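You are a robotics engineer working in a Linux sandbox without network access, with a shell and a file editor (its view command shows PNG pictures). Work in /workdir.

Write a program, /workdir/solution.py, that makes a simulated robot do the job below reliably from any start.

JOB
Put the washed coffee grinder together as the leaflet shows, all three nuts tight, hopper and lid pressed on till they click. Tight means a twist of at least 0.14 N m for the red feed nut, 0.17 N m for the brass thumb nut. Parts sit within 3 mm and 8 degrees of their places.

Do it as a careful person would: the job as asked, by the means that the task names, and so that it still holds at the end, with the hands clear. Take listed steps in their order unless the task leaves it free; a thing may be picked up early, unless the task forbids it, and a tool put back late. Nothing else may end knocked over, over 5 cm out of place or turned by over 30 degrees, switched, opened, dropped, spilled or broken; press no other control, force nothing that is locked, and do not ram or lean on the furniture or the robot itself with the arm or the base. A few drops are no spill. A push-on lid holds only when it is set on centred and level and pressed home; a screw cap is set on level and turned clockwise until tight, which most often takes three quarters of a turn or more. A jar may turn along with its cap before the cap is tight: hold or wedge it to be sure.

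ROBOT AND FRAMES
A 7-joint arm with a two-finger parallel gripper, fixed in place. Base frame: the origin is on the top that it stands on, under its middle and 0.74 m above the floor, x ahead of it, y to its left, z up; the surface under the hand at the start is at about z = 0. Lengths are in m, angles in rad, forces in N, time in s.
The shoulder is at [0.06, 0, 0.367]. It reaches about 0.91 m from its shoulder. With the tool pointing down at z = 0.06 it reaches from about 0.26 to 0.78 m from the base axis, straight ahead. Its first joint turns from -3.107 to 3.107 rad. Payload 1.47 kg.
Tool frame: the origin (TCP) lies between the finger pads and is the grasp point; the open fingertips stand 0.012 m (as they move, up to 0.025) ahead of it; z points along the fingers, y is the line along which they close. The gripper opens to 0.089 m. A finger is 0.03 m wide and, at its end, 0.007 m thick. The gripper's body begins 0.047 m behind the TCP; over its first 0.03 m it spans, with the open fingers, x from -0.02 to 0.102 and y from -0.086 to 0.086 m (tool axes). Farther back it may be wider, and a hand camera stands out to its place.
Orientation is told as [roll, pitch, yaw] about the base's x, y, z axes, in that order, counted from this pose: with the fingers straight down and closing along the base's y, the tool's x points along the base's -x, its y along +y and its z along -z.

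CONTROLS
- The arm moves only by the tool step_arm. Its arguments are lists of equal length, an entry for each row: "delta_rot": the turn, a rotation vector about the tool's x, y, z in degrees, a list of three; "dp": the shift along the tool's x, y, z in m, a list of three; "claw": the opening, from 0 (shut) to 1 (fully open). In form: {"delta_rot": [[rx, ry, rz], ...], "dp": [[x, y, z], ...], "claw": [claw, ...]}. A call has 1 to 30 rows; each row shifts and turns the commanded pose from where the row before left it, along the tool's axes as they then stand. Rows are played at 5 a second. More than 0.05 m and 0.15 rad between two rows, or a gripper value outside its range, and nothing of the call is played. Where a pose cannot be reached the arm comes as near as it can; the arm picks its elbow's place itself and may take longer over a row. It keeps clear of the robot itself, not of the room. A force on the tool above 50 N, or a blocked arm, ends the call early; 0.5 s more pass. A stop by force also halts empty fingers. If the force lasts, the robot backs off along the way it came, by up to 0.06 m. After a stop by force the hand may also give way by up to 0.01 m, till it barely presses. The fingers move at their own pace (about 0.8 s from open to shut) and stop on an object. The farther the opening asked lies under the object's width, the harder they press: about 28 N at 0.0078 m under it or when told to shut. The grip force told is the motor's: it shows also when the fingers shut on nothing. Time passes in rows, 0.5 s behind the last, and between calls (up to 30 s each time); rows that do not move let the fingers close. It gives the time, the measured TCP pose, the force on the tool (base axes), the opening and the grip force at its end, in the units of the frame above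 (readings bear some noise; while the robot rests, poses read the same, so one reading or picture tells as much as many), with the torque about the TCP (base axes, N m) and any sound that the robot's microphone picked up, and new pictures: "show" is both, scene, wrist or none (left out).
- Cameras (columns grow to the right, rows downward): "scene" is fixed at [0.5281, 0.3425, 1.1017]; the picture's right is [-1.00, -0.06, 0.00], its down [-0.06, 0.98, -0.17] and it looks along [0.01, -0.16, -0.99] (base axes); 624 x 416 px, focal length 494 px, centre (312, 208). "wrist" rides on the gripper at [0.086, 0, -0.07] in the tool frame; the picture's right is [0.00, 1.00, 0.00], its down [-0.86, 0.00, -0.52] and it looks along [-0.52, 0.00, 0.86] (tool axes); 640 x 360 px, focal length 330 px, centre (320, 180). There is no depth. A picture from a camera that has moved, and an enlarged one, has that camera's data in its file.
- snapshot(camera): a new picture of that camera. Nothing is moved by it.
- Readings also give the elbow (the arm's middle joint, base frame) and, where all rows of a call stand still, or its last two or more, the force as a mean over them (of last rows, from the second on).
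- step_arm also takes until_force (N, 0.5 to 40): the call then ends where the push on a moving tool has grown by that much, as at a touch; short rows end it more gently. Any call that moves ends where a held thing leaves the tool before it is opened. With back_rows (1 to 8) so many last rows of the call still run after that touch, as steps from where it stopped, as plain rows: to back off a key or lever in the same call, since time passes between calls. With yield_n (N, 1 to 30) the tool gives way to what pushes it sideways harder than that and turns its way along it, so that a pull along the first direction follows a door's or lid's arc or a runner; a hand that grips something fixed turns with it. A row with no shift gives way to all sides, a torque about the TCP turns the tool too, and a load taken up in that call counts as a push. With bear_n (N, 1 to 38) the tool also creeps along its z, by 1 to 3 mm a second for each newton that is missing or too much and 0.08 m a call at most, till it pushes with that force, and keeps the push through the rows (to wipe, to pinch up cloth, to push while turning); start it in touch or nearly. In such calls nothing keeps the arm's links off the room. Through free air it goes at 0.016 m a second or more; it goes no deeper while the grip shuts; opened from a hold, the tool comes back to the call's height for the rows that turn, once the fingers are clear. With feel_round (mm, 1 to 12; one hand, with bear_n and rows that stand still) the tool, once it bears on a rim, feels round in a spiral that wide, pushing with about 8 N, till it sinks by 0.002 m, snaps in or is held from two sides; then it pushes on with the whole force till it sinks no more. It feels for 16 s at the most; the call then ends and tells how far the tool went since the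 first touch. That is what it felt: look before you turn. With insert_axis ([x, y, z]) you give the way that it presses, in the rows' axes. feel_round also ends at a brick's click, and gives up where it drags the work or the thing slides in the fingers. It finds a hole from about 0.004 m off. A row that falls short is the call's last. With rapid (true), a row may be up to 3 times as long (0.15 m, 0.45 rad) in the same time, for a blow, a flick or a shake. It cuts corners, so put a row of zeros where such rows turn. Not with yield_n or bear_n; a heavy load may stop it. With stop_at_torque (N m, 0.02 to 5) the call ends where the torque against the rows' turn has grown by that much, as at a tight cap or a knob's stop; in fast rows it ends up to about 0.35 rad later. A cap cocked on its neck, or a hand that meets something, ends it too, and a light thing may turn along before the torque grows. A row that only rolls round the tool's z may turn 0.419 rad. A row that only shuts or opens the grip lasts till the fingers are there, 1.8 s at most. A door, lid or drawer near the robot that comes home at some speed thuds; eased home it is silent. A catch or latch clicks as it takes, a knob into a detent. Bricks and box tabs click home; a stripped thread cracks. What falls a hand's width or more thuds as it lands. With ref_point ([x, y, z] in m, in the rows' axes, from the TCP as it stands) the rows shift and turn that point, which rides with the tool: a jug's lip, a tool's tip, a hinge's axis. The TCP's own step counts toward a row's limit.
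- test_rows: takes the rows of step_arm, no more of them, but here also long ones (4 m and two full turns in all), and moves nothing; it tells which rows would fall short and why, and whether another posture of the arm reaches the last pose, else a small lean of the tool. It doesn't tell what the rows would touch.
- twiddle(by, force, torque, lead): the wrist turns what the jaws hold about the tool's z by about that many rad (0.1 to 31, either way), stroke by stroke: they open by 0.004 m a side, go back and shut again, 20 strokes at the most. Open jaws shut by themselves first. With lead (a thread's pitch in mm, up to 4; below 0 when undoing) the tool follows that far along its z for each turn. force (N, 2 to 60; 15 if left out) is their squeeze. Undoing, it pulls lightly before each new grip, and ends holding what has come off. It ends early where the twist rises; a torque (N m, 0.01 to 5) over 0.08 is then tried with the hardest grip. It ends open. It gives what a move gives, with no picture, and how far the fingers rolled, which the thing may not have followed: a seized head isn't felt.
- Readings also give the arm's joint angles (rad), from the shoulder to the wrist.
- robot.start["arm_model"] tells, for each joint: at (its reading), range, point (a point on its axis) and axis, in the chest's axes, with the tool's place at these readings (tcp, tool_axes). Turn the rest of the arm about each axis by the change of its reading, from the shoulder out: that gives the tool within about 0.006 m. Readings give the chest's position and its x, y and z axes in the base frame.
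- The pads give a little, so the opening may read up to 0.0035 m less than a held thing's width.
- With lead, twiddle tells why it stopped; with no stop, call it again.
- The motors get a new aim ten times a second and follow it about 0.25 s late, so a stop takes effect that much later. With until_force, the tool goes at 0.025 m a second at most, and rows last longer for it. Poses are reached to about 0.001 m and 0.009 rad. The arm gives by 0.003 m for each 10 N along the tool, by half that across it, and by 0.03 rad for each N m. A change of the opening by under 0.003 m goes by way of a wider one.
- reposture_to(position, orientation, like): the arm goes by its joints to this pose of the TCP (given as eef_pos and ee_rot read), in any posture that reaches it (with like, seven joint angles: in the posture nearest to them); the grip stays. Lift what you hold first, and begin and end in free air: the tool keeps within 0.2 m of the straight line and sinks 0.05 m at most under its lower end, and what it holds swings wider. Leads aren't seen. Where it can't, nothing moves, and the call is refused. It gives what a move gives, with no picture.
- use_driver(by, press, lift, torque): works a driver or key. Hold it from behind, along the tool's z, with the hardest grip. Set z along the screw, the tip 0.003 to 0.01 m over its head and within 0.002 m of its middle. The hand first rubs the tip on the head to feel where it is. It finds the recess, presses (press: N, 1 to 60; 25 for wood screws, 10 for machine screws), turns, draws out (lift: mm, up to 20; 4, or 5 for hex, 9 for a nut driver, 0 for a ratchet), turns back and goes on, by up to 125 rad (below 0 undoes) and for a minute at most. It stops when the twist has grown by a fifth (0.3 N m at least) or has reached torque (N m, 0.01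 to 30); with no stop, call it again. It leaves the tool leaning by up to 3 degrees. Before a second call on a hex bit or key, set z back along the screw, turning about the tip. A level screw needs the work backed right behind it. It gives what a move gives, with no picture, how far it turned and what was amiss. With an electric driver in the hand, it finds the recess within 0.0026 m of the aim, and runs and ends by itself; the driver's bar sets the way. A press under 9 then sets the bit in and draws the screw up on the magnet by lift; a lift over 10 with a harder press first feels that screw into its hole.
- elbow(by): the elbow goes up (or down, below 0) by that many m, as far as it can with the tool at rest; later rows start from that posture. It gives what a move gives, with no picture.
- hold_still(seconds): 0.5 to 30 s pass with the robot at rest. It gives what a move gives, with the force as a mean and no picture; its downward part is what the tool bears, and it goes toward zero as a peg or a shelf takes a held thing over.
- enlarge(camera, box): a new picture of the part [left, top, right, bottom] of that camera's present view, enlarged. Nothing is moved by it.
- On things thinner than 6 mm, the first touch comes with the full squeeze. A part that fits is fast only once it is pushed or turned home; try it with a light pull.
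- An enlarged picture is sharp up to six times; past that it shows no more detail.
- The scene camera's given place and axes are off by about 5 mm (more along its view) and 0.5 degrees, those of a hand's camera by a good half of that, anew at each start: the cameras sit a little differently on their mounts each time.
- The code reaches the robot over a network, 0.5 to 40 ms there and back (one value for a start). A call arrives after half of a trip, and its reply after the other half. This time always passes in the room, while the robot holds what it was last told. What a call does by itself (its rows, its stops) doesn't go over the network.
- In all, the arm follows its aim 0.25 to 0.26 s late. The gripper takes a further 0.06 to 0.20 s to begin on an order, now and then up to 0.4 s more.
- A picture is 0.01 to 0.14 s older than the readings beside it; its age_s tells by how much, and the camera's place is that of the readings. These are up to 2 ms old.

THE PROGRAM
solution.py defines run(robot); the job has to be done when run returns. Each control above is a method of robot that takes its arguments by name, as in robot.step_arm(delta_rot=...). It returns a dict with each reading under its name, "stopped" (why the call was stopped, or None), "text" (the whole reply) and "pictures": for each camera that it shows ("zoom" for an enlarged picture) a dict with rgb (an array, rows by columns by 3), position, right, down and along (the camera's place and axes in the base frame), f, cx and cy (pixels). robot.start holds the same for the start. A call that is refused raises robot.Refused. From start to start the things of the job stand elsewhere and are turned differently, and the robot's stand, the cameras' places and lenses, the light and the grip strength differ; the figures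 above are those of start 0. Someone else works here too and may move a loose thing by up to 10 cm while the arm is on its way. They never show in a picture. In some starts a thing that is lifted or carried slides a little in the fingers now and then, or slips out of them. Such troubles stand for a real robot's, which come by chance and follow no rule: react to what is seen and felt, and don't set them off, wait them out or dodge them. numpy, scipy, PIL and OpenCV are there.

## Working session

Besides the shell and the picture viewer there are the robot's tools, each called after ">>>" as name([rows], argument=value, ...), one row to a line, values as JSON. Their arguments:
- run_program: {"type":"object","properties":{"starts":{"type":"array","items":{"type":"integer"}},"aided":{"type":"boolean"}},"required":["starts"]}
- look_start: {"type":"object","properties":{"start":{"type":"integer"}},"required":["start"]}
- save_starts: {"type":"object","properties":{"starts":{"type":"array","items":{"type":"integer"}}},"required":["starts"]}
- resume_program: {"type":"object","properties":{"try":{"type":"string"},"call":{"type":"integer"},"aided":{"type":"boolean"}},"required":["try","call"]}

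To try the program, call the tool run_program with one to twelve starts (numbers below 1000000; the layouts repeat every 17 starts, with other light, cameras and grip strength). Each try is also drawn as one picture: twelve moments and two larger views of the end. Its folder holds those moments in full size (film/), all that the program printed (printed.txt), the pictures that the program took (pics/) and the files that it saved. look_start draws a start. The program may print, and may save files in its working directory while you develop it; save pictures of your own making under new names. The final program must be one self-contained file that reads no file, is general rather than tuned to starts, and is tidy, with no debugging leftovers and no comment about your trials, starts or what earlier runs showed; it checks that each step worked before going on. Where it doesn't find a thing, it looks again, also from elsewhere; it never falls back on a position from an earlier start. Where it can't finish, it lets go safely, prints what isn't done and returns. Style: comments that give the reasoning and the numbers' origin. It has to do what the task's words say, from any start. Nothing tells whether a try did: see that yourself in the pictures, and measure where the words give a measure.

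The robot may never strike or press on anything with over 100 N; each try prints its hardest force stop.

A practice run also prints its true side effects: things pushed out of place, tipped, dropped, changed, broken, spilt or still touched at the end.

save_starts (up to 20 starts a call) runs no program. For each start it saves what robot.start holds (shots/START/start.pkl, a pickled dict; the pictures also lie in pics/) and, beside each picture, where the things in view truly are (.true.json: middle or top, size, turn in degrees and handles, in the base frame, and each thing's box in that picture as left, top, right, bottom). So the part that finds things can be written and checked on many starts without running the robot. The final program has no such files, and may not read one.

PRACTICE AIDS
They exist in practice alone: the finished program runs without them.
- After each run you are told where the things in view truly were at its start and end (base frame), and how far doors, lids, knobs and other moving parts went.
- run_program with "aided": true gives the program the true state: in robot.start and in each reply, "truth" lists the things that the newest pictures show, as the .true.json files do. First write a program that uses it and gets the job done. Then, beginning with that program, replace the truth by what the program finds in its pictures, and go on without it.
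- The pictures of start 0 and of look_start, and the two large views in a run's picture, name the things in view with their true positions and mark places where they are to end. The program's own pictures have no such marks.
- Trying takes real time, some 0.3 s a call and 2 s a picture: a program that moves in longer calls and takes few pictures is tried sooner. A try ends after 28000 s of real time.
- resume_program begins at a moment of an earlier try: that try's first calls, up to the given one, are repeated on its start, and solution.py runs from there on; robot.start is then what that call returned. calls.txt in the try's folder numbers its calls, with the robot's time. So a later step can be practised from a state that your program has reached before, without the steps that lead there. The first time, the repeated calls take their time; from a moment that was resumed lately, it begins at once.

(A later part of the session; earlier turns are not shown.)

```bash
cd /workdir; cat src/c_parts.py; sed -n 1,200p src/j_build.py
```

```text
# ------------------------------------------------------------------ parts
# Sizes are in mm, measured in close pictures from the hand camera. Each part's
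# origin is under its axis, at its foot. The base's x runs through its studs,
# and its pocket is on the -y side.

def stud(x, top):
    return Lathe([(0, 68, 0), (3.92, 68, 0), (3.92, top - 1.2, 0), (3.0, top), (0, top)], x)


def tube(radius, bore, height, outer_chamfer, inner_chamfer):
    return Lathe([(bore, 0), (radius, 0), (radius, height - outer_chamfer),
                  (radius - outer_chamfer, height), (bore + inner_chamfer, height),
                  (bore, height - inner_chamfer, 0)])


def square_hole(height):
    return box(-4.85, 4.85, -4.85, 4.85, -1, height, cut=True)


def stud_holes(radius, height):
    return [Lathe([(0, 0), (radius, 0, 0), (radius, height), (0, height)], x, cut=True)
            for x in (-60, 60)]


def vane(turn):
    corners = np.array([(-23.9, -1, 0), (23.9, -1, 0), (23.9, 1, 0), (-23.9, 1, 0)])
    return Prism((corners @ rot(UP * turn).T)[:, :2], 1, 8.6)


BASE = Shape(
    box(-79.2, 79.2, -44.35, 54.1, 0, 65.2),  # as its rounded edges appear
    Lathe([(26.5, 68, 0), (29.9, 68, 0), (29.9, 81.4, 0), (29.5, 81.8), (26.5, 81.8)]),
    stud(-60, 136.2), stud(60, 136.2), stud(0, 122.1), box(-4.43, 4.43, -4.43, 4.43, 68, 107.3),
    box(-17.7, 17.7, -57.8, -44, 34, 55.7), box(-12.55, 12.55, -54.6, -48.5, 36, 55.7, cut=True))
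CHUTE_SIDE = [(18.25, 18), (18.25, 32.2), (-1.6, 32.2), (-19.6, 14.1), (-19.6, 0), (-13.7, 0),
              (4.3, 18)]
CHUTE = Shape(
    Prism(CHUTE_SIDE, 11.1, 13.8, along_x=True), Prism(CHUTE_SIDE, -13.8, -11.1, along_x=True),
    Prism([(18.25, 18), (18.25, 20.9), (2.4, 20.9), (-19.6, 0.3), (-13.7, 0), (4.3, 18)],
          -11.1, 11.1, along_x=True),
    box(-11.9, 11.9, 11.85, 16.7, 0, 19))
SWEEPER = Shape(Lathe([(0, 0), (24.7, 0), (24.7, 2.9), (10.5, 2.9), (10.5, 20), (0, 20)]),
                vane(np.pi / 4), vane(-np.pi / 4), square_hole(20))
CONE = Shape(Lathe([(0, 0), (15.25, 0), (15.25, 7.6), (9.7, 18), (0, 18)]), square_hole(18))
RED_NUT = Shape(tube(10.76, 4.3, 19, 0.9, 0.7))
SLEEVE = Shape(tube(8.93, 4.62, 20, 0.5, 0.4))
CARRIER = Shape(
    Lathe([(19.1, 0), (29.05, 0), (29.05, 21.9), (24.36, 21.9), (24.36, 11.4), (19.1, 11.4)]),
    box(-5.2, 5.2, 23, 35, 11.4, 21.9, cut=True), box(-5.2, 5.2, -35, -23, 11.4, 21.9, cut=True),
    box(27, 71.6, -11.8, 11.8, 7.9, 17.5), box(-71.6, -27, -11.8, 11.8, 7.9, 17.5),
    *[Lathe([(0, 17.5, 0), (8.7, 17.5, 0), (8.7, 34), (0, 34)], x) for x in (-60, 60)],
    *stud_holes(4.67, 34))
RING_BURR = Shape(Lathe([(16, 0, 0), (22.45, 0), (22.45, 21.8), (18.9, 21.8), (13.9, 6)]),
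                  box(-3.5, 3.5, 21, 28.1, 2.5, 8.8), box(-3.5, 3.5, -28.1, -21, 2.5, 8.8))
PLATE = Shape(
    Lathe([(17.3, 0), (29, 0), (29, 5), (21.4, 5), (21.4, 21.8), (17.9, 21.8), (17.3, 20.8, 0)]),
    box(27, 71.9, -11.9, 11.9, 0, 5.2), box(-71.9, -27, -11.9, 11.9, 0, 5.2),
    *stud_holes(4.53, 5.2))
BRASS_NUT = Shape(Lathe([(4.17, 0, 0), (8.5, 0), (8.5, 4.9, 0), (12.4, 4.9), (12.4, 15),
                         (11.4, 16), (4.97, 16), (4.17, 15.2, 0)]))
SCALE_RING = Shape(tube(28, 22.33, 13, 0.7, 1.1))
HOPPER = Shape(Lathe([(13.6, 0), (17, 0), (17, 10, 0), (22, 10), (22, 14), (28.1, 30, 0),
                      (28.1, 68), (25.1, 68), (25.1, 30, 0), (13.6, 14)]))
LID = Shape(Lathe([(0, 0), (23, 0), (24.5, 7.2, 0), (28.96, 7.2), (28.96, 11), (7.95, 12, 0),
                   (9.3, 24.2), (7.54, 26), (0, 26)]))
# The leaflet is a board that leans back by 30 degrees over a flat foot, its
# lower edge at -y. Only its face's edges show well.
LEAFLET = Shape(Prism([(-96.5, 1), (-94, 0), (56.5, 262), (54, 264)], -210, 210, along_x=True),
                box(-210, 210, -94, 96.5, 0, 1))
FACE = np.array([(-210, -96.5, 1), (210, -96.5, 1), (210, 54, 264), (-210, 54, 264)])
LEAFLET.creases = np.vstack([line(a, b, 5) for a, b in zip(FACE, np.roll(FACE, 1, 0))])


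ANY_WAY = np.arange(24) * WHOLE / 24
ACROSS, ALONG = np.array([0, HALF]), np.array([QUARTER, -QUARTER])
ASKEW = np.add.outer(ACROSS, [-0.55, -0.3, 0, 0.3, 0.55]).ravel()  # as far as the arms allow


class Grip:
    """One way to hold a part, in mm: how wide it is there, and how high over
    its foot the fingertips end and the pads bear. ways are the hand's
    headings, from the part's x."""

    def __init__(self, width, tips, bears, ways=ANY_WAY):
        self.width, self.tips, self.bears, self.ways = width * MM, tips * MM, bears * MM, ways


class Kind:
    """What there is to know about one kind of part; lengths are given in mm.

    core: the radius of its widest round patch, seen from above
    period: the turn after which it looks the same; 0 if it is round
    hue: log(red / blue) and log(red / green), less those of the table
    grips: the first is for fitting it, any others for fetching it
    seats: its places on the base, as (x, y, z of its foot)
    entry: how high over its seat it meets its stud, shaft or socket
    lies: the other ways in which it can come to rest (those in which its centre
        of gravity is lowest), in degrees about its x, or about its x and y"""

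    def __init__(self, name, shape, core, period, hue, grips=(), seats=(), entry=0, lies=()):
        self.name, self.shape, self.period, self.grips = name, shape, period, grips
        self.hue, self.core, self.entry = np.array(hue), core * MM, entry * MM
        self.seats = [pose(np.array(seat) * MM) for seat in seats]
        self.rests = [set_on(shape, pose(axes=rot(np.radians(np.r_[turn, 0, 0][:3]))), 0)
                      for turn in (0,) + tuple(lies)]


def set_on(shape, T, level):
    """The pose, raised or lowered till the shape touches that level."""
    return shifted(T, UP * (level - apply(T, shape.points)[:, 2].min()))


REVERSIBLE = (RED_NUT, SLEEVE, SCALE_RING)  # alike at both ends
THREADED, CLICKING = (RED_NUT, BRASS_NUT), (HOPPER, LID)
GRINDER = Kind("grinder base", BASE, 62, WHOLE, (0.3, 0.16))
STEPS = [  # in the leaflet's order
    Kind("grounds chute", CHUTE, 17, WHOLE, (0.23, 0.12),
         [Grip(27.6, 20, 27, ALONG), Grip(37, 2, 16, ACROSS)], [(0, -66, 38)], 18,
         [135, -85, 180, (0, 90), (0, -90)]),
    Kind("grounds sweeper", SWEEPER, 25, QUARTER, (0.45, 0.2),
         [Grip(21, 10, 18), Grip(49.4, 1.5, 2)], [(0, 0, 70)], 52, [130, 180]),
    Kind("cone burr", CONE, 15, QUARTER, (0.05, 0.03),
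         [Grip(30.5, 1.5, 6.5)], [(0, 0, 90)], 32, [118, 180, 90]),
    Kind("red feed nut", RED_NUT, 11, 0, (0.93, 0.7),
         [Grip(21.5, 4, 13)], [(0, 0, 108)], 14, [90]),
    Kind("spacer sleeve", SLEEVE, 9, 0, (0.21, 0.11),
         [Grip(17.9, 5, 14)], [(-60, 0, 70), (60, 0, 70)], 66, [90]),
    Kind("burr carrier", CARRIER, 29, HALF, (0.3, 0.13),
         [Grip(57.5, 6, 15, ASKEW)], [(0, 0, 82)], 46, [149, 180, 90]),
    Kind("ring burr", RING_BURR, 23, HALF, (0.1, 0.06),
         [Grip(45, 12, 19)], [(0, 0, 94)], 34, [180, (0, 90)]),
    Kind("throat plate", PLATE, 29, HALF, (0.3, 0.15),
         [Grip(42.8, 7, 16), Grip(58, 1.5, 3, ASKEW)], [(0, 0, 116)], 20, [180, 114]),
    Kind("brass thumb nut", BRASS_NUT, 12.4, 0, (1.2, 0.33),
         [Grip(24.8, 4, 12)], [(-60, 0, 121.5), (60, 0, 121.5)], 15, [180, 90, 51]),
    Kind("orange scale ring", SCALE_RING, 28, 0, (0.8, 0.38),
         [Grip(56, 2, 9)], [(0, 0, 121.5)], 17, [90]),
    Kind("bean hopper", HOPPER, 28, 0, (0.45, 0.21),
         [Grip(56.2, 40, 54)], [(0, 0, 128.5)], 10, [73, 90, 180]),
    Kind("grinder lid", LID, 29, 0, (0.32, 0.16),
         [Grip(18.6, 13.5, 23), Grip(57.9, 3, 9)], [(0, 0, 189.5)], 7, [145, 180])]


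# ----------------------------------------------------------------- taking

HOVER = 0.092  # lifts a part 20 mm over the tallest other one
SPARE, LOOSE = 12 * MM, 6 * MM  # how much wider than a part the fingers take it, and leave it
SQUEEZE = 12 * MM  # asked under its width: the full grip, and a loss shows in the opening
LEANS = np.arange(-7, 12) / 10  # beyond these the hand's casing or its camera meets the table


def grasp_on(thing, grip, way, lean):
    """The tool pose at which the fingers close on the part, and the part as it
    will then lie in them; None if they cannot hold it that way."""
    shape, T = thing.kind.shape, thing.pose
    closing = T[:3, :3] @ [np.sin(way), -np.cos(way), 0]
    if abs(closing[2]) > 0.55:
        return None
    R = hand((0, 0, 0), np.arctan2(closing[1], closing[0]) + QUARTER, lean)[:3, :3]
    # The fingers' lowest edge goes below the spot where the pads bear.
    spot = apply(T, (0, 0, grip.bears))
    floor = apply(T, shape.points)[:, 2].min()
    below = grip.bears - grip.tips if stands(T) else min(8 * MM, spot[2] - floor - 1.5 * MM)
    # Leaning, that edge is a corner, and the spot lies on the pad's diagonal.
    sine, cosine = abs(np.sin(lean)), np.cos(lean)
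    inward = min(15 * MM, below / (sine + cosine)) if lean else 0
    back = (below - inward * sine) / cosine
    on_pad = np.array([np.sign(lean) * (inward - 15 * MM), 0, tip_reach(grip.width) - back])
    grasp = pose(spot - R @ on_pad, R)
    # The pads square the part up as they close.
    square = pose(spot) @ pose(axes=rot(np.cross(closing, R[:, 1]))) @ pose(-spot)
    return grasp, Thing(thing.kind, inv(grasp) @ square @ T, grip)


def hover_over(grasp):
    """Where the hand comes from: along its fingers, but at most 30 degrees aslant."""
    aside = grasp[:3, 2] * [1, 1, 0]
    slant = min(np.arcsin(norm(aside)), 0.5)
    return shifted(grasp, HOVER * (UP - np.tan(slant) * aside / max(norm(aside), 1e-9)))


def in_the_way(held, grasp):
    """Whether some other bit of the part meets the hand as that comes down."""
    points, grip = apply(held.pose, held.kind.shape.points), held.grip
    body = hand_balls(grip.width)
    body = body[body[:, 3] > 12 * MM]
    for share in (0, 0.1, 0.25):
        x, y, z = (points - share * (inv(grasp) @ hover_over(grasp))[:3, 3]).T
        between = (np.abs(x) < 15.5 * MM) & (z < tip_reach(grip.width))
        # The links close in 45 mm behind the fingertips.
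        if (between & ((np.abs(y) > grip.width / 2 + 1.5 * MM) | (z < -0.025))).any():
            return True
    return (np.linalg.norm(points[:, None] - body[:, :3], axis=2) < body[:, 3]).any()


def room_for(grasp, held, blocks):
    """The least gap as the hand comes in, and as it goes out with the part."""
    way = straight(hover_over(grasp), grasp, 0.012)
    gap = clearance(way, hand_balls(held.grip.width + SPARE), blocks)
    if apart(way[0], grasp) < MM:
        return gap  # straight up, the part comes free of whatever it touches
    return min(gap, clearance(way[:-1], held.balls(), blocks) + 2 * MM)


def landings(held):
    """The leans of the hand at which it can set the part on the table, best
    first, as (the tilt in which the part comes to rest, its topple, lean)."""
    shape = held.kind.shape
    axis = held.pose[:3, 2]
    leans = wrap(np.arctan2(axis[0], -axis[2]) + np.arange(-90, 90) * WHOLE / 180)
    ups = np.c_[np.sin(leans), 0 * leans, -np.cos(leans)]
    lowest = (ups @ apply(held.pose, shape.points).T).min(1)
    height = ups @ apply(held.pose, shape.weight) - lowest
    # Let go, it turns about the closing line till its weight is lowest.
    rest = np.arange(180)
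    for _ in range(90):
        beside = (rest[:, None] + [0, -1, 1, -2, 2]) % 180
        rest = beside[np.arange(180), height[beside].argmin(1)]
    tilt = np.arccos(np.clip(ups @ axis, -1, 1))[rest]
    if held.kind.shape in REVERSIBLE:
        tilt = np.minimum(tilt, HALF - tilt)
    balls = hand_balls(held.grip.width + SPARE)
    room = (ups @ balls[:, :3].T - balls[:, 3] - 4 * MM * (balls[:, 3] > 0)).min(1) - lowest
    # Not within 10 degrees of toppling the other way.
    sure = (rest == np.roll(rest, 5)) & (rest == np.roll(rest, -5))
    return sorted((round(tilt[k], 1), abs(wrap(leans[k] - leans[rest[k]])), leans[k])
                  for k in np.flatnonzero(sure & (room > 0.5 * MM) & (np.abs(leans) < 1.25)))


class Handling(Workplace):
    """Takes parts up and sets them down."""

    def best_placing(self, held, seat, least=0.5 * MM):
        """Of the turns that the part may have on its seat, the one that leaves the
        hand the most room, as a pose on the base; None if none leaves the least."""
        kind, options = held.kind, []
        balls, blocks = hand_balls(held.grip.width + LOOSE), self.blocks()
        for turn in np.arange(0, WHOLE - 1e-6, kind.period or WHOLE / 24):
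            place = seat @ flat(0, 0, turn)
            goal = self.base @ place @ inv(held.pose)
            path = straight(goal, shifted(goal, UP * (kind.entry + 0.025)), 0.015) + [goal]
            gap, twist = clearance(path, balls, blocks), abs(stance(goal)[3])
            if gap > least and twist < MAX_TWIST:
                options.append((twist * MM - min(gap, 0.008), place, path[-2:]))
        options.sort(key=lambda option: option[0])
        return next((place for _, place, path in options if self.reaches(path)), None)

    def grasps(self, thing, seat, *gone):
        """Grasps that have room, as (tool pose, part in hand, prospect). First
        come those from which the part can go on its seat (prospect -1), then
        those that can set it down most nearly upright (prospect: its tilt then).
        Things named as gone are left out of the reckoning."""
        kind, blocks, ranked = thing.kind, self.blocks(thing, *gone), {}
        upright = stands(thing.pose)
        for (n, grip), lean in itertools.product(enumerate(kind.grips), LEANS):
            for way in grip.ways:
                found = grasp_on(thing, grip, way, lean)
                if found is None or abs(stance(found[0])[3]) > MAX_TWIST:
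                    continue
                if upright:
                    tilt, cost = 0, n + abs(np.sin(way)) * (grip.ways is ASKEW)
                else:
                    tilt, topple, _ = (landings(found[1]) + [(HALF, HALF, 0)])[0]
                    off_level = abs(thing.pose[2, :2] @ [np.sin(way), -np.cos(way)])
                    cost = 4 * topple + 8 * round(off_level, 1)
                cost = round(cost + abs(lean), 1)
                ranked.setdefault((tilt, cost), []).append(found)
                if upright and n == 0 and abs(lean) < 0.65:
                    ranked.setdefault((-1, cost), []).append(found)
        for (prospect, _), group in sorted(ranked.items()):
            options = []
            for grasp, held in group:
                balls = hand_balls(held.grip.width + SPARE)
                body = balls[balls[:, 3] > 0]
                gap = room_for(grasp, held, blocks)
                if gap > 3 * MM and (apply(grasp, body[:, :3])[:, 2] - body[:, 3]).min() > 4 * MM:
                    options.append((abs(stance(grasp)[3]) * MM - min(gap, 0.015), grasp, held))
            for _, grasp, held in sorted(options, key=lambda option: option[0]):
                way = straight(grasp, hover_over(grasp)) + [shifted(hover_over(grasp), 0.04 * UP)]
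                if (self.reaches([grasp] + way) and not in_the_way(held, grasp)
                        and (prospect >= 0 or self.best_placing(held, seat) is not None)):
                    yield grasp, held, prospect

    def best_grasp(self, thing, seat, *gone):
        for grasp, held, prospect in itertools.islice(self.grasps(thing, seat, *gone), 60):
            if self.can_go(hover_over(grasp), *straight(hover_over(grasp), grasp)):
                return grasp, held, prospect
        return None

    def measure(self, thing):
        """The standing part's pose from a close picture; tells whether it is there."""
        shape, period = thing.kind.shape, thing.kind.period
        pictures = [self.eyes.hand_view(thing.points())]
        give, others = [2 * MM, 2 * MM, 0, 0, 0, 0.15 * (period > 0)], self.standing(thing)
        # From afar, the chute looks much the same turned about.
        ways = [thing.pose] + [thing.pose @ flat(0, 0, HALF)] * (shape is CHUTE)
        for steps in (np.zeros(1), np.arange(-9, 10, 3) * MM):
            guesses = [shifted(T, (x, y, 0)) for T in ways for x in steps for y in steps]
            T, share = best_fit(shape, guesses, pictures, give, blockers=others, reach=2.5 * MM)
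            if share > 0.8:
                break
        # A square hole or a lug is too small to be sure of from afar.
        turns = np.arange(0, period, 0.2) if shape in (SWEEPER, CONE, RING_BURR) else [0]
        thing.pose, share = best_fit(shape, [T @ flat(0, 0, turn) for turn in turns], pictures,
                                     give, blockers=others, reach=MM)
        thing.measured = share > SURE
        return thing.measured

    def give_up_on(self, thing, why):
        """Forgets a part's pose, all but where to start looking."""
        self.loose.remove(thing)
        self.lost[thing.kind] = thing.pose[:3, 3]
        raise Trouble(why)

    def approach(self, thing, seat):
        """Brings the hand over the part and checks it there. Returns the grasp
        as best_grasp does, or None if there is no room for one."""
        kind = thing.kind
        for _ in range(5):
            found = self.best_grasp(thing, seat)
            if found is None:
                return None
            grasp, held, prospect = found
            self.arm.opening = held.grip.width + SPARE
            self.go(hover_over(grasp))
            if not thing.on_table():
                return found  # it has just been examined
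            before = thing.pose
            self.take_in(self.eyes.hand_view(), within=(before, 0.16))
            if apart(thing.pose, before) > 0.01:
                continue
            if not self.measure(thing):
                self.give_up_on(thing, "it is no longer where it was")
            # The same grasp again, on the part as it really stands.
            turn = wrap(yaw_of(thing.pose) - yaw_of(before), kind.period) if kind.period else 0
            follows = turn * (held.grip.ways is not ANY_WAY)
            grasp = pose(thing.pose[:3, 3]) @ flat(0, 0, follows) @ pose(-before[:3, 3]) @ grasp
            held.pose = inv(grasp) @ thing.pose
            if (room_for(grasp, held, self.blocks(thing)) > 2 * MM and abs(follows) < 0.15
                    and (prospect >= 0 or self.best_placing(held, seat) is not None)):
                return grasp, held, prospect
        raise Trouble("it keeps turning up elsewhere")
```

```bash
cd /workdir; ls runs/027_start10 | grep -v "jpg" ; sed -n 596,612p runs/027_start10/calls.txt | cut -c1-300; cat runs/0*/log.txt | grep "^     >" | sed 's/^ *> t[0-9.]* z [-0-9.]* w [-0-9.]* //' | sed 's/[0-9.]\+/N/g' | cut -c1-220 | sort | uniq -c | sort -rn | head -30
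```

```text
calls.txt
film
film.png
log.txt
pics
printed.txt
solution.py
596 1176.9 s step_arm
597 1177.6 s step_arm
598 1180.7 s step_arm
599 1181.8 s step_arm
600 1182.9 s step_arm
601 1184.0 s step_arm
602 1185.1 s step_arm
603 1186.2 s step_arm
604 1187.3 s step_arm
605 1188.4 s step_arm
606 1189.5 s step_arm
607 1190.6 s step_arm
608 1191.7 s step_arm
609 1193.6 s step_arm
610 1193.6 s snapshot
611 1193.7 s snapshot
612 1195.0 s step_arm
    160  {'hardest press of base, trunk or arm so far': 'N N', 'stops so far': N}
     96 stopped in row N: touch 
     78  {'fingers rolled': N, 'strokes': N}
     42 the twist at the wrist rose to the torque asked for {'fingers rolled': N, 'strokes': N}
     28  {'stops so far': 'N, the hardest at N N'}
     23 stopped in row N: touch {'heard': 'snap'}
     17 stopped in row N: touch {'hardest press of base, trunk or arm so far': 'N N', 'stops so far': N}
     13  {'heard': 'pop'}
     10 stopped in row N: the force on the tool passed its limit at N N (the readings are from after the stop); the commanded pose is now the measured one {'stops so far': 'N, the hardest at N N'}
     10  {'heard': 'snap'}
      8 stopped in row N: the held thing left the tool; the commanded pose is now the measured one 
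      6 stopped in row N: the held thing left the tool; the commanded pose is now the measured one {'heard': 'thud'}
      4 stopped in row N: touch {'heard': 'snap, pop'}
      3  {'the tool went since the first touch': [-N, -N, -N]}
      2 stopped in row N: it sank and bears again, or is held from two sides; the commanded pose is now the measured one {'the tool went since the first touch': [-N, N, -N]}
      2  {'heard': 'pop, pop'}
      1 stopped in row N: the arm was blocked (forearm on something outside); the commanded pose is now the measured one {'the forearm leant on something, up to N N': '', 'hardest press of base, trunk or arm so far': 'N N', 'sto
      1 stopped in row N: it sank and bears again, or is held from two sides; the commanded pose is now the measured one {'the tool went since the first touch': [-N, -N, N]}
      1  {'out of reach, approached as far as the arm can': 'row N (row N: the arm is stretched; short by N m and N rad)'}
      1  {'out of reach, approached as far as the arm can': 'row N (row N: joint N at its end (N is at the shoulder); short by N m and N rad)'}
      1  {'heard': 'snap, pop'}
```

```bash
cd /workdir; sed -n 200,360p src/j_build.py
```

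```text
        raise Trouble("it keeps turning up elsewhere")

    def pick(self, thing, grasp, held):
        arm, hover = self.arm, hover_over(grasp)
        arm.move(hover)
        if not arm.move(shifted(grasp, 3 * MM * UP), step=5 * MM, until_force=6):
            arm.move(hover, step=0.02)
            self.give_up_on(thing, "the fingers met something on the way down")
        arm.move(grasp)
        arm.settle(grasp)
        held.pose = shifted(held.pose, (inv(arm.tool) @ grasp)[:3, 3] * [1, 0, 1])
        arm.grip(held.grip.width - SQUEEZE)
        if not self.holds(held):
            arm.rest()  # the fingers may be late
        if not self.holds(held):
            arm.grip(held.grip.width + SPARE)
            arm.move(hover, step=0.02)
            self.give_up_on(thing, "the fingers did not close on it")
        self.loose.remove(thing)
        self.held = held
        if thing.on_table():
            # While it still stands there, its height is known: a picture does the rest.
            T, share = self.fit_in_hand(self.see_in_hand(), [np.eye(4)], 0.7 * MM, 0.1 * MM, 0.005)
            held.pose = T if share > SURE else held.pose
        arm.move(hover, step=0.02)
        self.feel_grip()

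    def holds(self, held):
        # The pads give by up to 3.5 mm.
        return -5 * MM < self.arm.width - held.grip.width < 3 * MM

    def feel_grip(self):
        if not self.holds(self.held):
            raise Slipped("the fingers no longer hold it")

    def see_in_hand(self):
        picture = self.eyes.hand_view(apply(self.arm.tool, self.held.points()))
        self.feel_grip()
        return picture

    def fit_in_hand(self, picture, slides, level, down, swing):
        """The held part's pose in the tool, and the share of its edges found.
        The slides to start from and the gives are about the middle of the pads:
        level along them, straight down, and turning between them."""
        held, tool = self.held, picture.tool
        pads = tool @ pose((0, 0, tip_reach(held.grip.width) - 7 * MM), rot([0, -stance(tool)[5], 0]))
        guesses = [pads @ S @ inv(pads) @ tool @ held.pose for S in slides]
        give = [level, 0.3 * MM, down, 0.005, swing, 0.05 * (held.kind.period > 0)]
        T, _ = best_fit(held.kind.shape, guesses, [picture], give, frame=pads)
        T, share, _ = fit(held.kind.shape, T, [picture], give, pads, reach=MM)
        return inv(tool) @ T, share

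    def look_in_hand(self):
        """Measures how the part lies in the fingers; tells whether that worked."""
        picture = self.see_in_hand()
        T, share = self.fit_in_hand(picture, [np.eye(4)], 0.5 * MM, 0.2 * MM, 0.005)
        if share < 0.65 or not close(T, self.held.pose, 0.6 * MM, 0.03):
            # It has slid or swung. The camera looks 31 degrees aslant and can hardly
            # tell a slide down from one along the pads, but down is the likelier.
            slides = [pose((x * MM, 0, z * MM), rot([0, swing, 0])) for x, z, swing in
                      itertools.product((0, -3, 3), (2, 0, 4.5, 7), (0, -0.15, 0.15))]
            slid, more = self.fit_in_hand(picture, slides, MM, 2.5 * MM, 0.05)
            if more > share - 0.02:
                T, share = slid, more
        if share > 0.5:
            self.held.pose = T
        return share > 0.5

    def release(self, by):
        self.arm.grip(self.held.grip.width + by)
        thing, self.held = self.held, None
        return thing

    def landing_poses(self):
        """Tool poses that set the held part on a free spot, best first, each
        with the part as it then rests, if it does not topple."""
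        held, blocks, ground = self.held, self.blocks(), self.ground()
        shape, balls = held.kind.shape, hand_balls(held.grip.width + SPARE)
        room = np.min([b.distance(ground + UP * min(0.066, b.frame[2, 3])) for b in blocks], 0)
        room -= shape.radius
        # Best is a roomy spot close by, at a radius where the hand can lean any way.
        radius = np.hypot(*(ground - SHOULDER)[:, :2].T)
        cost = (0.15 * np.linalg.norm(ground - self.arm.tool[:3, 3], axis=1)
                - np.minimum(room, 0.07) + np.maximum(np.abs(radius - 0.46) - 0.16, 0))
        spots = []
        for k in np.argsort(cost):
            if room[k] > 0.015 and all(norm(ground[k] - other) > 0.05 for other in spots):
                spots.append(ground[k])
        options = landings(held)
        for _, topple, lean in options[:1] + options[2::3]:
            for spot, twist in itertools.product(spots[:20], (0, 0.8, -0.8, 1.5, -1.5, 2.2, -2.2)):
                T = hand((0, 0, 0), stance(pose(spot, HAND_DOWN))[0] + twist, lean) @ held.pose
                T = set_on(shape, shifted(T, spot - apply(T, shape.weight)), 0)
                goal = T @ inv(held.pose)
                way = [shifted(goal, z * UP) for z in np.linspace(0, HOVER, 4)]
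                if clearance(way, balls, blocks) > 8 * MM and self.reaches(way):
                    yield goal, Thing(held.kind, T) if topple < 0.05 else None

    def set_down(self, seat):
        """Sets the held part down as nearly upright as the hand can, and so that
        the next grasp gets further with it."""
        arm = self.arm
        self.look_in_hand()
        for n, (goal, thing) in enumerate(itertools.islice(self.landing_poses(), 80)):
            if thing is not None and n < 40:
                prospect = next(self.grasps(thing, seat), (0, 0, HALF))[2]
                if prospect > tilt_of(thing.pose) - 0.3:
                    continue
            if self.can_go(shifted(goal, HOVER * UP), goal):
                break
        else:
            raise Trouble("there is no free spot to set it on")
        self.go(shifted(goal, HOVER * UP))
        self.feel_grip()
        self.put_down(goal[2, 3], steady=thing is not None)

    def put_down(self, z, steady):
        """Lowers the hand till the part touches, at about that height, and lets go."""
        arm = self.arm
        arm.lower(z - 4 * MM, force=4, step=4 * MM)
        T = arm.tool @ self.held.pose
        kind = self.release(SPARE).kind
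        steady = steady and stands(T) and abs(T[2, 3]) < 5 * MM
        self.loose.append(Thing(kind, flat(*T[:2, 3], yaw_of(T)) if steady else T, doubt=not steady))
        arm.move(shifted(arm.aim, HOVER * UP), step=0.02)

    def make_room(self, thing, seat):
        """Moves aside the neighbour that keeps the hand from the part."""
        for other in sorted(self.loose, key=lambda t: apart(t.pose, thing.pose))[1:4]:
            if self.best_grasp(thing, seat, other) is not None:
                found = self.approach(other, other.kind.seats[0])
                if found is not None:
                    self.pick(other, *found[:2])
                    return self.set_down(other.kind.seats[0])
        raise Trouble("the hand cannot get at it")

    def fetch(self, kind, seat):
        """Ends with a part of that kind in a grip that will do for fitting it."""
        for _ in range(8):
            # Of two, the one nearer the base is best taken while the grinder is lower.
            thing = min((t for t in self.loose if t.kind is kind), default=None,
                        key=lambda t: apart(t.pose, self.base)) or self.look_for(kind)
            if thing.doubt:
                self.loose.remove(thing)
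                self.lost[kind] = thing.pose[:3, 3]
                self.examine(kind, thing.pose)
                continue
            found = self.approach(thing, seat)
            if found is None:
                self.make_room(thing, seat)
                continue
            grasp, held, prospect = found
            self.pick(thing, grasp, held)
            if prospect < 0:
                return
            self.set_down(seat)
        raise Trouble("no grip on it will do for fitting it")
```

```bash
cd /workdir; cat src/i_job.py
```

```text
# -------------------------------------------------------------- workplace

HIGH = 0.37  # a TCP height that clears the leaflet with any part in hand
PLAIN = 0.65  # the leaflet scores less only where little of it shows
SURE = 0.55  # share of edges found: 0.7 or more if a part is there, under 0.4 if not
# The hand camera's mount is told to about 3 mm across its view, 7 along it and 6 mrad.
MOUNT_GIVE = np.array([3 * MM, 3 * MM, 7 * MM, 0.006, 0.006, 0.006])


class Thing:
    """A part at a pose. One that is in doubt may lie quite another way."""

    def __init__(self, kind, T, grip=None, doubt=False):
        self.kind, self.pose, self.grip, self.doubt = kind, T, grip, doubt
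        self.measured = False  # from close by

    def points(self):
        return apply(self.pose, self.kind.shape.points)

    def on_table(self):
        """Whether it stands upright on the table."""
        return stands(self.pose) and self.pose[2, 3] < 0.01

    def balls(self):
        return np.pad(self.points()[::3], [(0, 0), (0, 1)])


def best_fit(shape, guesses, pictures, give, **options):
    """The pose and the share of found edges for the guess that fits best."""
    return max((fit(shape, T, pictures, give, **options)[:2] for T in guesses),
               key=lambda result: result[1])


class Workplace:
    """Knows what stands where, and moves the hand among it."""

    def __init__(self, robot):
        self.arm = Arm(robot)
        self.eyes = Eyes(robot, self.arm)
        self.leaflet = self.base = None
        self.leaflet_score = 0.5  # the least that counts as a find
        self.loose, self.fitted = [], []  # the poses of fitted parts are on the base
        self.held = None  # its pose is in the tool frame
        self.lost = {}  # for a kind of which a part went astray: where that was
        self.table = np.zeros((0, 3))  # the corners of as much of it as has been seen
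        self.lengthwise = 0.0  # the heading of its longest side

    # ---- moving

    def grinder(self):
        if self.base is None:
            return []
        return [(BASE, self.base)] + [(t.kind.shape, self.base @ t.pose) for t in self.fitted]

    def standing(self, *but):
        things = [(t.kind.shape, t.pose) for t in self.loose if t not in but]
        return things + self.grinder() + [(LEAFLET, self.leaflet)] * (self.leaflet is not None)

    def walls(self):
        """The table stands against a wall, behind the leaflet. Till that has
        been found, there may be one on either long side."""
        if self.leaflet is None:
            yaws, inside = self.lengthwise + np.array([0, HALF]), self.table
        else:
            yaws = [yaw_of(self.leaflet) + wrap(self.lengthwise - yaw_of(self.leaflet), QUARTER)]
            inside = np.vstack([self.table, apply(self.leaflet, LEAFLET.points)])
        backs = [(W, apply(inv(W), inside)[:, 1].max()) for W in (flat(0, 0, yaw) for yaw in yaws)]
        # The robot's stand takes up 0.2 m in any case.
        return [Block(W, (-3, max(back, 0.2), -1), (3, 3, 2)) for W, back in backs]

    def ground(self):
        """Points 20 mm apart that lie 70 mm or more inside the table."""
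        outline = self.table[:, :2].astype(np.float32)
        xs, ys = (np.arange(lo, hi, 0.02) for lo, hi in zip(outline.min(0), outline.max(0)))
        return np.array([(x, y, 0) for x in xs for y in ys
                         if cv2.pointPolygonTest(outline, (float(x), float(y)), True) > 0.07])

    def obstacles(self, *but):
        return self.walls() + [b for shape, T in self.standing(*but) for b in blocks_of(shape, T)]

    def blocks(self, *but):
        return STAND + self.obstacles(*but)

    def arm_room(self, postures):
        """The least gap between the arm's links and the room."""
        balls = np.vstack([self.arm.chain.balls(q) for q in postures])
        return min((block.distance(balls[:, :3]) - balls[:, 3]).min()
                   for block in self.obstacles() + [TABLE] if block.top > 0.05 or block is TABLE)

    def reaches(self, path, spare=1.0):
        """Whether the arm can follow the poses, with its links 20 mm clear and
        its elbow 0.1 rad short of its end. The way to a pose that has been
        chosen so makes do with less to spare."""
        chain = self.arm.chain
        postures = chain.follow(path, chain.posture(path[0]), swings=False)
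        return (postures is not None and max(q[3] for q in postures) < chain.range[3, 1] - 0.1 * spare
                and max(abs(stance(T)[3]) for T in path) < MAX_TWIST + 0.3
                and self.arm_room(postures) > 0.02 * spare)

    def route(self, goal):
        """Up, round and down, no higher than it takes to pass 20 mm clear.
        Close to the shoulder the arm cannot lift straight, so up may be outward too."""
        start, near = self.arm.aim, self.obstacles()
        balls = hand_balls(max(self.arm.width, self.arm.opening * (self.held is None)))
        if self.held:
            balls = np.vstack([balls, self.held.balls()])
        blocks = near + [CLUTTER]
        if self.base is not None:
            # The base may have been moved by 0.1 m too; its studs are cleared by 8 mm.
            blocks.append(Block(self.base, (-0.17, -0.11, 0), (0.17, 0.11, BASE.height - 0.012)))
        # Closer than 10 mm to the stand only where the way begins or ends as close.
        least = min(clearance([start, goal], balls, STAND) - 2 * MM, 0.01)
        lowest = HIGH if self.leaflet is None else min(start[2, 3], goal[2, 3])
        heights = np.r_[np.arange(lowest, HIGH, 0.015), HIGH]
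        for outward, z in itertools.product((0, 0.03, 0.07), heights):
            up, over = (at_height(T, max(z, T[2, 3])) for T in (start, goal))
            up = from_stance(stance(up) + [0, outward, 0, 0, 0, 0])
            rise, across = straight(start, up, 0.02 if outward else ROW_SHIFT), arc(up, over)
            if (clearance([up] + across, balls, blocks) > 0.02
                    and clearance(across, balls, STAND) > least
                    and (not outward or clearance(rise, balls, near) > 8 * MM)):
                # Rows that stand still keep the lagging arm from cutting corners.
                path = rise + [up] + across + [over] + straight(over, goal)
                if self.reaches(path, spare=0.4):
                    return path
        return None

    def can_go(self, goal, *then):
        route = self.route(goal)
        return route is not None and self.arm.can_play(route + list(then))

    def mind_elbow(self, path):
        """The robot shares each turn between its first and third joints, so the
        elbow drifts aside. It is set back where the drift would pass 0.5 rad,
        or swung to where it stays 40 mm clear."""
        arm, chain = self.arm, self.arm.chain

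        def cost(q):
            postures = chain.follow(path, q, swings=True)
            if postures is None:
                return 1.0
            return max(0.04 - self.arm_room(postures), 0) + 0.02 * abs(postures[-1][2])

        as_it_is = cost(arm.joints) - 0.01
        if as_it_is > 0:
            least, swing = min((cost(chain.posture(arm.aim, swing)) + 0.005 * abs(swing), swing)
                               for swing in np.arange(-0.75, 0.8, 0.25))
            if least < as_it_is + 0.005:
                arm.swing_elbow(swing)

    def go(self, goal):
        arm = self.arm
        if close(arm.aim, goal, 0.012, 0.1):
            path = straight(arm.aim, goal)
        elif path := self.route(goal):
            self.mind_elbow(path)
            path = straight(arm.aim, path[0]) + path[1:]
        else:
            raise Trouble("there is no clear way for the hand")
        if not arm.play(path):
            raise Trouble("the hand did not get there: %s" % (arm.stopped or "it fell short"))
        if not close(arm.aim, arm.tool, 1.5 * MM, 0.012):
            arm.aim = arm.tool  # touches shift the robot's own aim a little; follow it

    def unfold(self):
        """Brings the arm into its elbow-up posture, high over the table."""
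        arm = self.arm
        arm.move(at_height(arm.aim, max(HIGH, arm.aim[2, 3])))
        goal = from_stance([stance(arm.aim)[0], 0.31, HIGH, 0, 0, 0])
        arm.reposture(goal, arm.chain.posture(goal))

    def view_pose(self, target, distance, twist, lean):
        """A tool pose from which the hand camera looks at the target, or None."""
        T = hand(target, stance(pose(target, HAND_DOWN))[0] + twist, lean)
        camera = T @ self.eyes.mount
        T = shifted(T, target - camera[:3, 3] - distance * camera[:3, 2])
        if self.reaches([T]) and clearance([T], hand_balls(FULL_WIDTH), self.blocks()) > 0.022:
            return T
        return None

    def viewpoints(self, target, distance):
        """Takes the hand camera to one side of the target after another, some 25
        degrees apart at least. The steepest view comes first."""
        taken = []
        for farther, lean, twist in itertools.product(
                (0, 0.08), (0.3, 0, 0.6, 0.9, -0.3, 1.2), (0, 1.5, -1.5, 0.8, -0.8, 2.2, -2.2)):
            goal = self.view_pose(target, distance + farther, twist, lean)
            if goal is None:
                continue
            along, eye = (goal @ self.eyes.mount)[:3, 2:].T
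            hidden = any(shape.hides(apply(inv(T), [target]), apply(inv(T), eye))[0]
                         for shape, T in self.standing() if shape in (BASE, LEAFLET))
            if not hidden and all(along @ other < 0.9 for other in taken) and self.can_go(goal):
                taken.append(along)
                self.go(goal)
                yield

    def close_ups(self, target, radius, count=2):
        """Pictures of all within that radius of the target, from different sides."""
        around = target + radius * np.vstack([np.eye(3), -np.eye(3)])
        sides = itertools.islice(self.viewpoints(target, 0.19 + radius / 2), count)
        return [self.eyes.hand_view(around) for _ in sides]

    def views(self, around):
        """Pictures of the table from both cameras, spreading out from that point.
        The arm hides another part of it from the scene camera each time."""
        left = [p for p in self.ground() if 0.25 < norm(p[:2] - SHOULDER[:2]) < 0.75]
        point, distance = around * [1, 1, 0] + 0.01 * UP, 0.3
        while point is not None:
            for _ in itertools.islice(self.viewpoints(point, distance), 2 if distance < 0.4 else 1):
                yield self.eyes.hand_view()
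                yield self.eyes.scene_view()
            point, distance = min(left, key=lambda p: norm((p - around)[:2]), default=None), 0.47
            left = [p for p in left if norm(p - point) > 0.2]

    # ---- looking

    def note_table(self, view):
        """Widens the table's outline by what a scene picture shows of it."""
        hull = cv2.convexHull(cv2.findNonZero(view.table.astype(np.uint8)))
        corners = view.on_level(cv2.approxPolyDP(hull, 3, True)[:, 0].astype(float))
        if not len(self.table):
            # Sides along the picture's border are not the table's.
            sides = [b - a for a, b in zip(corners, np.roll(corners, 1, 0))
                     if view.source.shows(view.source.pixels((a + b) / 2), 15)]
            self.lengthwise = np.arctan2(*max(sides, key=norm)[1::-1])
        corners = np.vstack([self.table, corners])
        self.table = corners[cv2.convexHull(corners[:, :2].astype(np.float32), returnPoints=False)[:, 0]]

    def take_in(self, picture, within=None, sought=None):
        """Notes what the picture shows of the things that stand on the table.
        New ones of the sought kind are left to the caller."""
        view = TopView(picture)
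        if not picture.in_front:
            self.note_table(view)
        if self.leaflet_score < PLAIN:
            score, T = view.find_leaflet()
            if score > self.leaflet_score:
                self.leaflet_score, self.leaflet = score, T
        done = [t.kind for t in self.fitted + [self.held] if t]
        kinds = [k for k in STEPS if done.count(k) < len(k.seats)]
        upright = [t for t in self.loose if t.on_table()]
        seen = []
        for score, kind, T in view.find(kinds + [GRINDER] * (self.base is None),
                                        self.standing(*upright), within):
            if kind is GRINDER:
                self.base = T if self.base is None else self.base
                continue
            others = sorted((t for t in upright if t.kind is kind and t not in seen),
                            key=lambda t: apart(t.pose, T))
            if others and apart(others[0].pose, T) < 0.02:
                thing = others[0]
                if thing.measured and apart(thing.pose, T) < 0.01:
                    T = thing.pose
            elif ([t.kind for t in self.loose] + done).count(kind) < len(kind.seats):
                if kind is sought:
                    continue
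                thing = Thing(kind, T, doubt=kind in self.lost)
                self.loose.append(thing)
            elif others and score > 0.7 and apart(others[0].pose, T) < 0.13:
                thing = others[0]  # someone has moved it
            else:
                continue
            thing.pose = T
            seen.append(thing)
        return view

    def survey(self):
        self.take_in(self.eyes.scene_view())
        views = self.views(self.arm.tool[:3, 3])
        parts = sum(len(kind.seats) for kind in STEPS)
        while self.base is None or self.leaflet_score < PLAIN or len(self.loose) < parts:
            picture = next(views, None)
            if picture is None:
                break  # parts are looked for again when their turn comes
            self.take_in(picture)
        if self.base is None or self.leaflet is None:
            raise Trouble("the base and the leaflet are not both to be seen")

    def find_base(self):
        """Finds the base in the hand camera's view, roughly, whatever is on it."""
        for _ in itertools.islice(self.viewpoints(self.base[:3, 3] + 0.15 * UP, 0.3), 4):
            picture = self.eyes.hand_view()
            view = TopView(picture)
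            guesses = [view.try_kind(GRINDER, np.eye(4), u, v)[1] for u, v, radius in view.spots()
                       if radius > 35 and apart(pose(view.on_level((u, v))), self.base) < 0.22]
            T, share = max((self.fit_base([picture], T, 5 * MM) for T in guesses + [self.base]),
                           key=lambda result: result[1])
            if share > 0.5:
                self.base = T
                return
        raise Trouble("the base is not to be seen near where it was")

    def calibrate(self):
        """Corrects the hand camera's mount, and with that the scene camera's place."""
        rough = self.base
        if not any(self.measure_mount() for _ in range(3)):
            raise Trouble("the views of the base do not agree")
        # All else that the scene camera showed is off by as much as the base was,
        # unless that is more than the camera's error and the base has been moved.
        error = (rough - self.base)[:3, 3] * (apart(rough, self.base) < 0.03)
        self.eyes.scene_error += error
        self.table -= error
        self.leaflet = shifted(self.leaflet, -error)
        for thing in self.loose:
            thing.pose = shifted(thing.pose, -error)

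    def measure_mount(self):
        """Looks at the base from several sides. Only the camera's true mount makes
        these views agree, so they fix both that and the base. Tells whether they do."""
        self.eyes.mount, pictures = self.eyes.told, []
        self.find_base()
        for twist, lean in ((0, 0.35), (2.1, 0), (-2.1, 0)):
            goals = (self.view_pose(apply(self.base, (0, 0, 0.09)), distance, twist, lean)
                     for distance in (0.2, 0.24, 0.28))
            goal = next((T for T in goals if T is not None and self.can_go(T)), None)
            if goal is not None:
                self.go(goal)
                pictures.append(self.eyes.hand_view(apply(self.base, np.vstack(BASE.lumps[1:]))))
        self.guess_mount(pictures)
        self.fit_mount(pictures, 2.5 * MM)
        # With the shaft where a held part will be, errors cancel just there.
        for twist in (-2.3, -0.8, 0.8, 2.3):
            goal = hand(apply(self.base, (0, 0, 0.165)), stance(self.base)[0] + twist)
            if clearance([goal], hand_balls(FULL_WIDTH), self.blocks()) > 0.01 and self.can_go(goal):
                self.go(goal)
                pictures.append(self.eyes.hand_view(
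                    apply(self.base, np.vstack([BASE.lumps[1], BASE.lumps[4]]))))
                self.fit_mount(pictures, 2.5 * MM)
        return len(pictures) > 3 and self.fit_mount(pictures, 1.5 * MM) > SURE

    def correct_mount(self, change, pictures):
        self.eyes.mount = self.eyes.mount @ change
        for picture in pictures:
            picture.camera = picture.tool @ self.eyes.mount

    def guess_mount(self, pictures):
        """A fit finds edges from 4 mm off only, so each picture is first searched
        alone. It shows the base shifted by as much as the mount is, the other way."""
        steps = np.arange(-12, 13, 4) * MM
        guesses = [shifted(self.base, (x, y, 0)) for x in steps for y in steps]
        rows = [np.c_[np.zeros((3, 2)), np.diag(MM / MOUNT_GIVE[:3]), np.zeros(3)]]
        for picture in pictures:
            T, _ = best_fit(BASE, guesses, [picture], [5 * MM] * 3 + [0, 0, 0.03], reach=4 * MM)
            rows.append(np.c_[np.eye(3, 2), -picture.camera[:3, :3], (T - self.base)[:3, 3]])
        rows = np.vstack(rows)
        x, y, *shift = np.linalg.lstsq(rows[:, :5], rows[:, 5], rcond=None)[0]
        self.base = shifted(self.base, (x, y, 0))
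        self.correct_mount(pose(shift), pictures)

    def fit_mount(self, pictures, reach):
        self.base, share, change = fit(BASE, self.base, pictures, [3 * MM, 3 * MM, 0, 0, 0, 0.03],
                                       reach=reach, camera_give=MOUNT_GIVE)
        self.correct_mount(change, pictures)
        return share

    def fit_base(self, pictures, guess, reach=3 * MM):
        """The base's pose and the share of its edges found, past all that is on it."""
        for picture in pictures if self.held else []:
            picture.in_front[2:] = [(self.held.kind.shape, picture.tool @ self.held.pose)]
        return fit(BASE, guess, pictures, [reach, reach, 0, 0, 0, 10 * reach], reach=reach,
                   blockers=[(t.kind.shape, guess @ t.pose) for t in self.fitted])[:2]

    def base_stayed(self):
        """Checks the base from where the hand is. With much of it hidden, that
        is good to 1.3 mm and 0.025 rad only."""
        T, share = self.fit_base([self.eyes.hand_view()], self.base)
        slack = np.interp(share, (0.6, 0.85), (2.0, 1.0))
        return share > 0.45 and close(T, self.base, slack * MM, slack * 0.016)

    def measure_base(self):
        """Measures the base anew from three sides, after a search if need be."""
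        for search in (False, True):
            if search:
                self.find_base()
            pictures = self.close_ups(self.base[:3, 3] + 0.145 * UP, 0.08, 3)
            T, share = self.fit_base(pictures, self.base)
            if share > 0.5:
                self.base = self.fit_base(pictures, T, 1.5 * MM)[0]
                return
        raise Trouble("the base cannot be measured")

    def examine(self, kind, T):
        """Finds out how a part lies that may have fallen, and notes it. Returns
        it, or None if close pictures from two sides do not show it."""
        shape, middle = kind.shape, apply(T, kind.shape.weight)
        pictures, guesses = self.close_ups(middle, shape.radius + 0.035), [T]
        for picture in pictures:
            view = TopView(picture)
            expected = view.pixels(middle)
            u, v = next((spot[:2] for spot in view.spots()
                         if norm(spot[:2] - expected) < 15 + shape.radius / MM / 2), expected)
            guesses += [view.try_kind(kind, rest, u, v)[1] for rest in kind.rests]
        # It may lean on something, or rest a little otherwise than reckoned.
        options = dict(give=[3 * MM, 3 * MM, MM, 0.04, 0.04, 0.15], blockers=self.standing(),
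                       reach=2.5 * MM)
        T, share = best_fit(shape, guesses, pictures, **options)
        if share < 0.75:
            middle = pose(apply(T, shape.weight))
            guesses = [set_on(shape, middle @ pose(axes=rot([x, y, 0])) @ inv(middle) @ T, 0)
                       for x, y in itertools.product((0, -0.15, 0.15, -0.3, 0.3), repeat=2)]
            T, share = best_fit(shape, [T] + guesses, pictures, **options)
        if share < SURE:
            return None
        if shape in REVERSIBLE and T[2, 2] < -0.5:
            T = T @ pose((0, 0, shape.height), HAND_DOWN)
        thing = Thing(kind, flat(*T[:2, 3], yaw_of(T)) if stands(T) and T[2, 3] < 0.01 else T)
        thing.measured = True
        self.loose.append(thing)
        return thing

    def look_for(self, kind):
        """Finds a part that is not where it was, however it lies."""
        tried = []
        for picture in self.views(self.lost.get(kind, self.arm.tool[:3, 3])):
            view = self.take_in(picture, sought=kind)
            for _, _, T in view.find([kind], self.standing(), fallen=True):
                if all(apart(T, other) > 0.015 for other in tried):
                    tried.append(T)
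                    thing = self.examine(kind, T)
                    if thing is not None:
                        return thing
        raise Trouble("the %s is nowhere to be seen" % kind.name)
```

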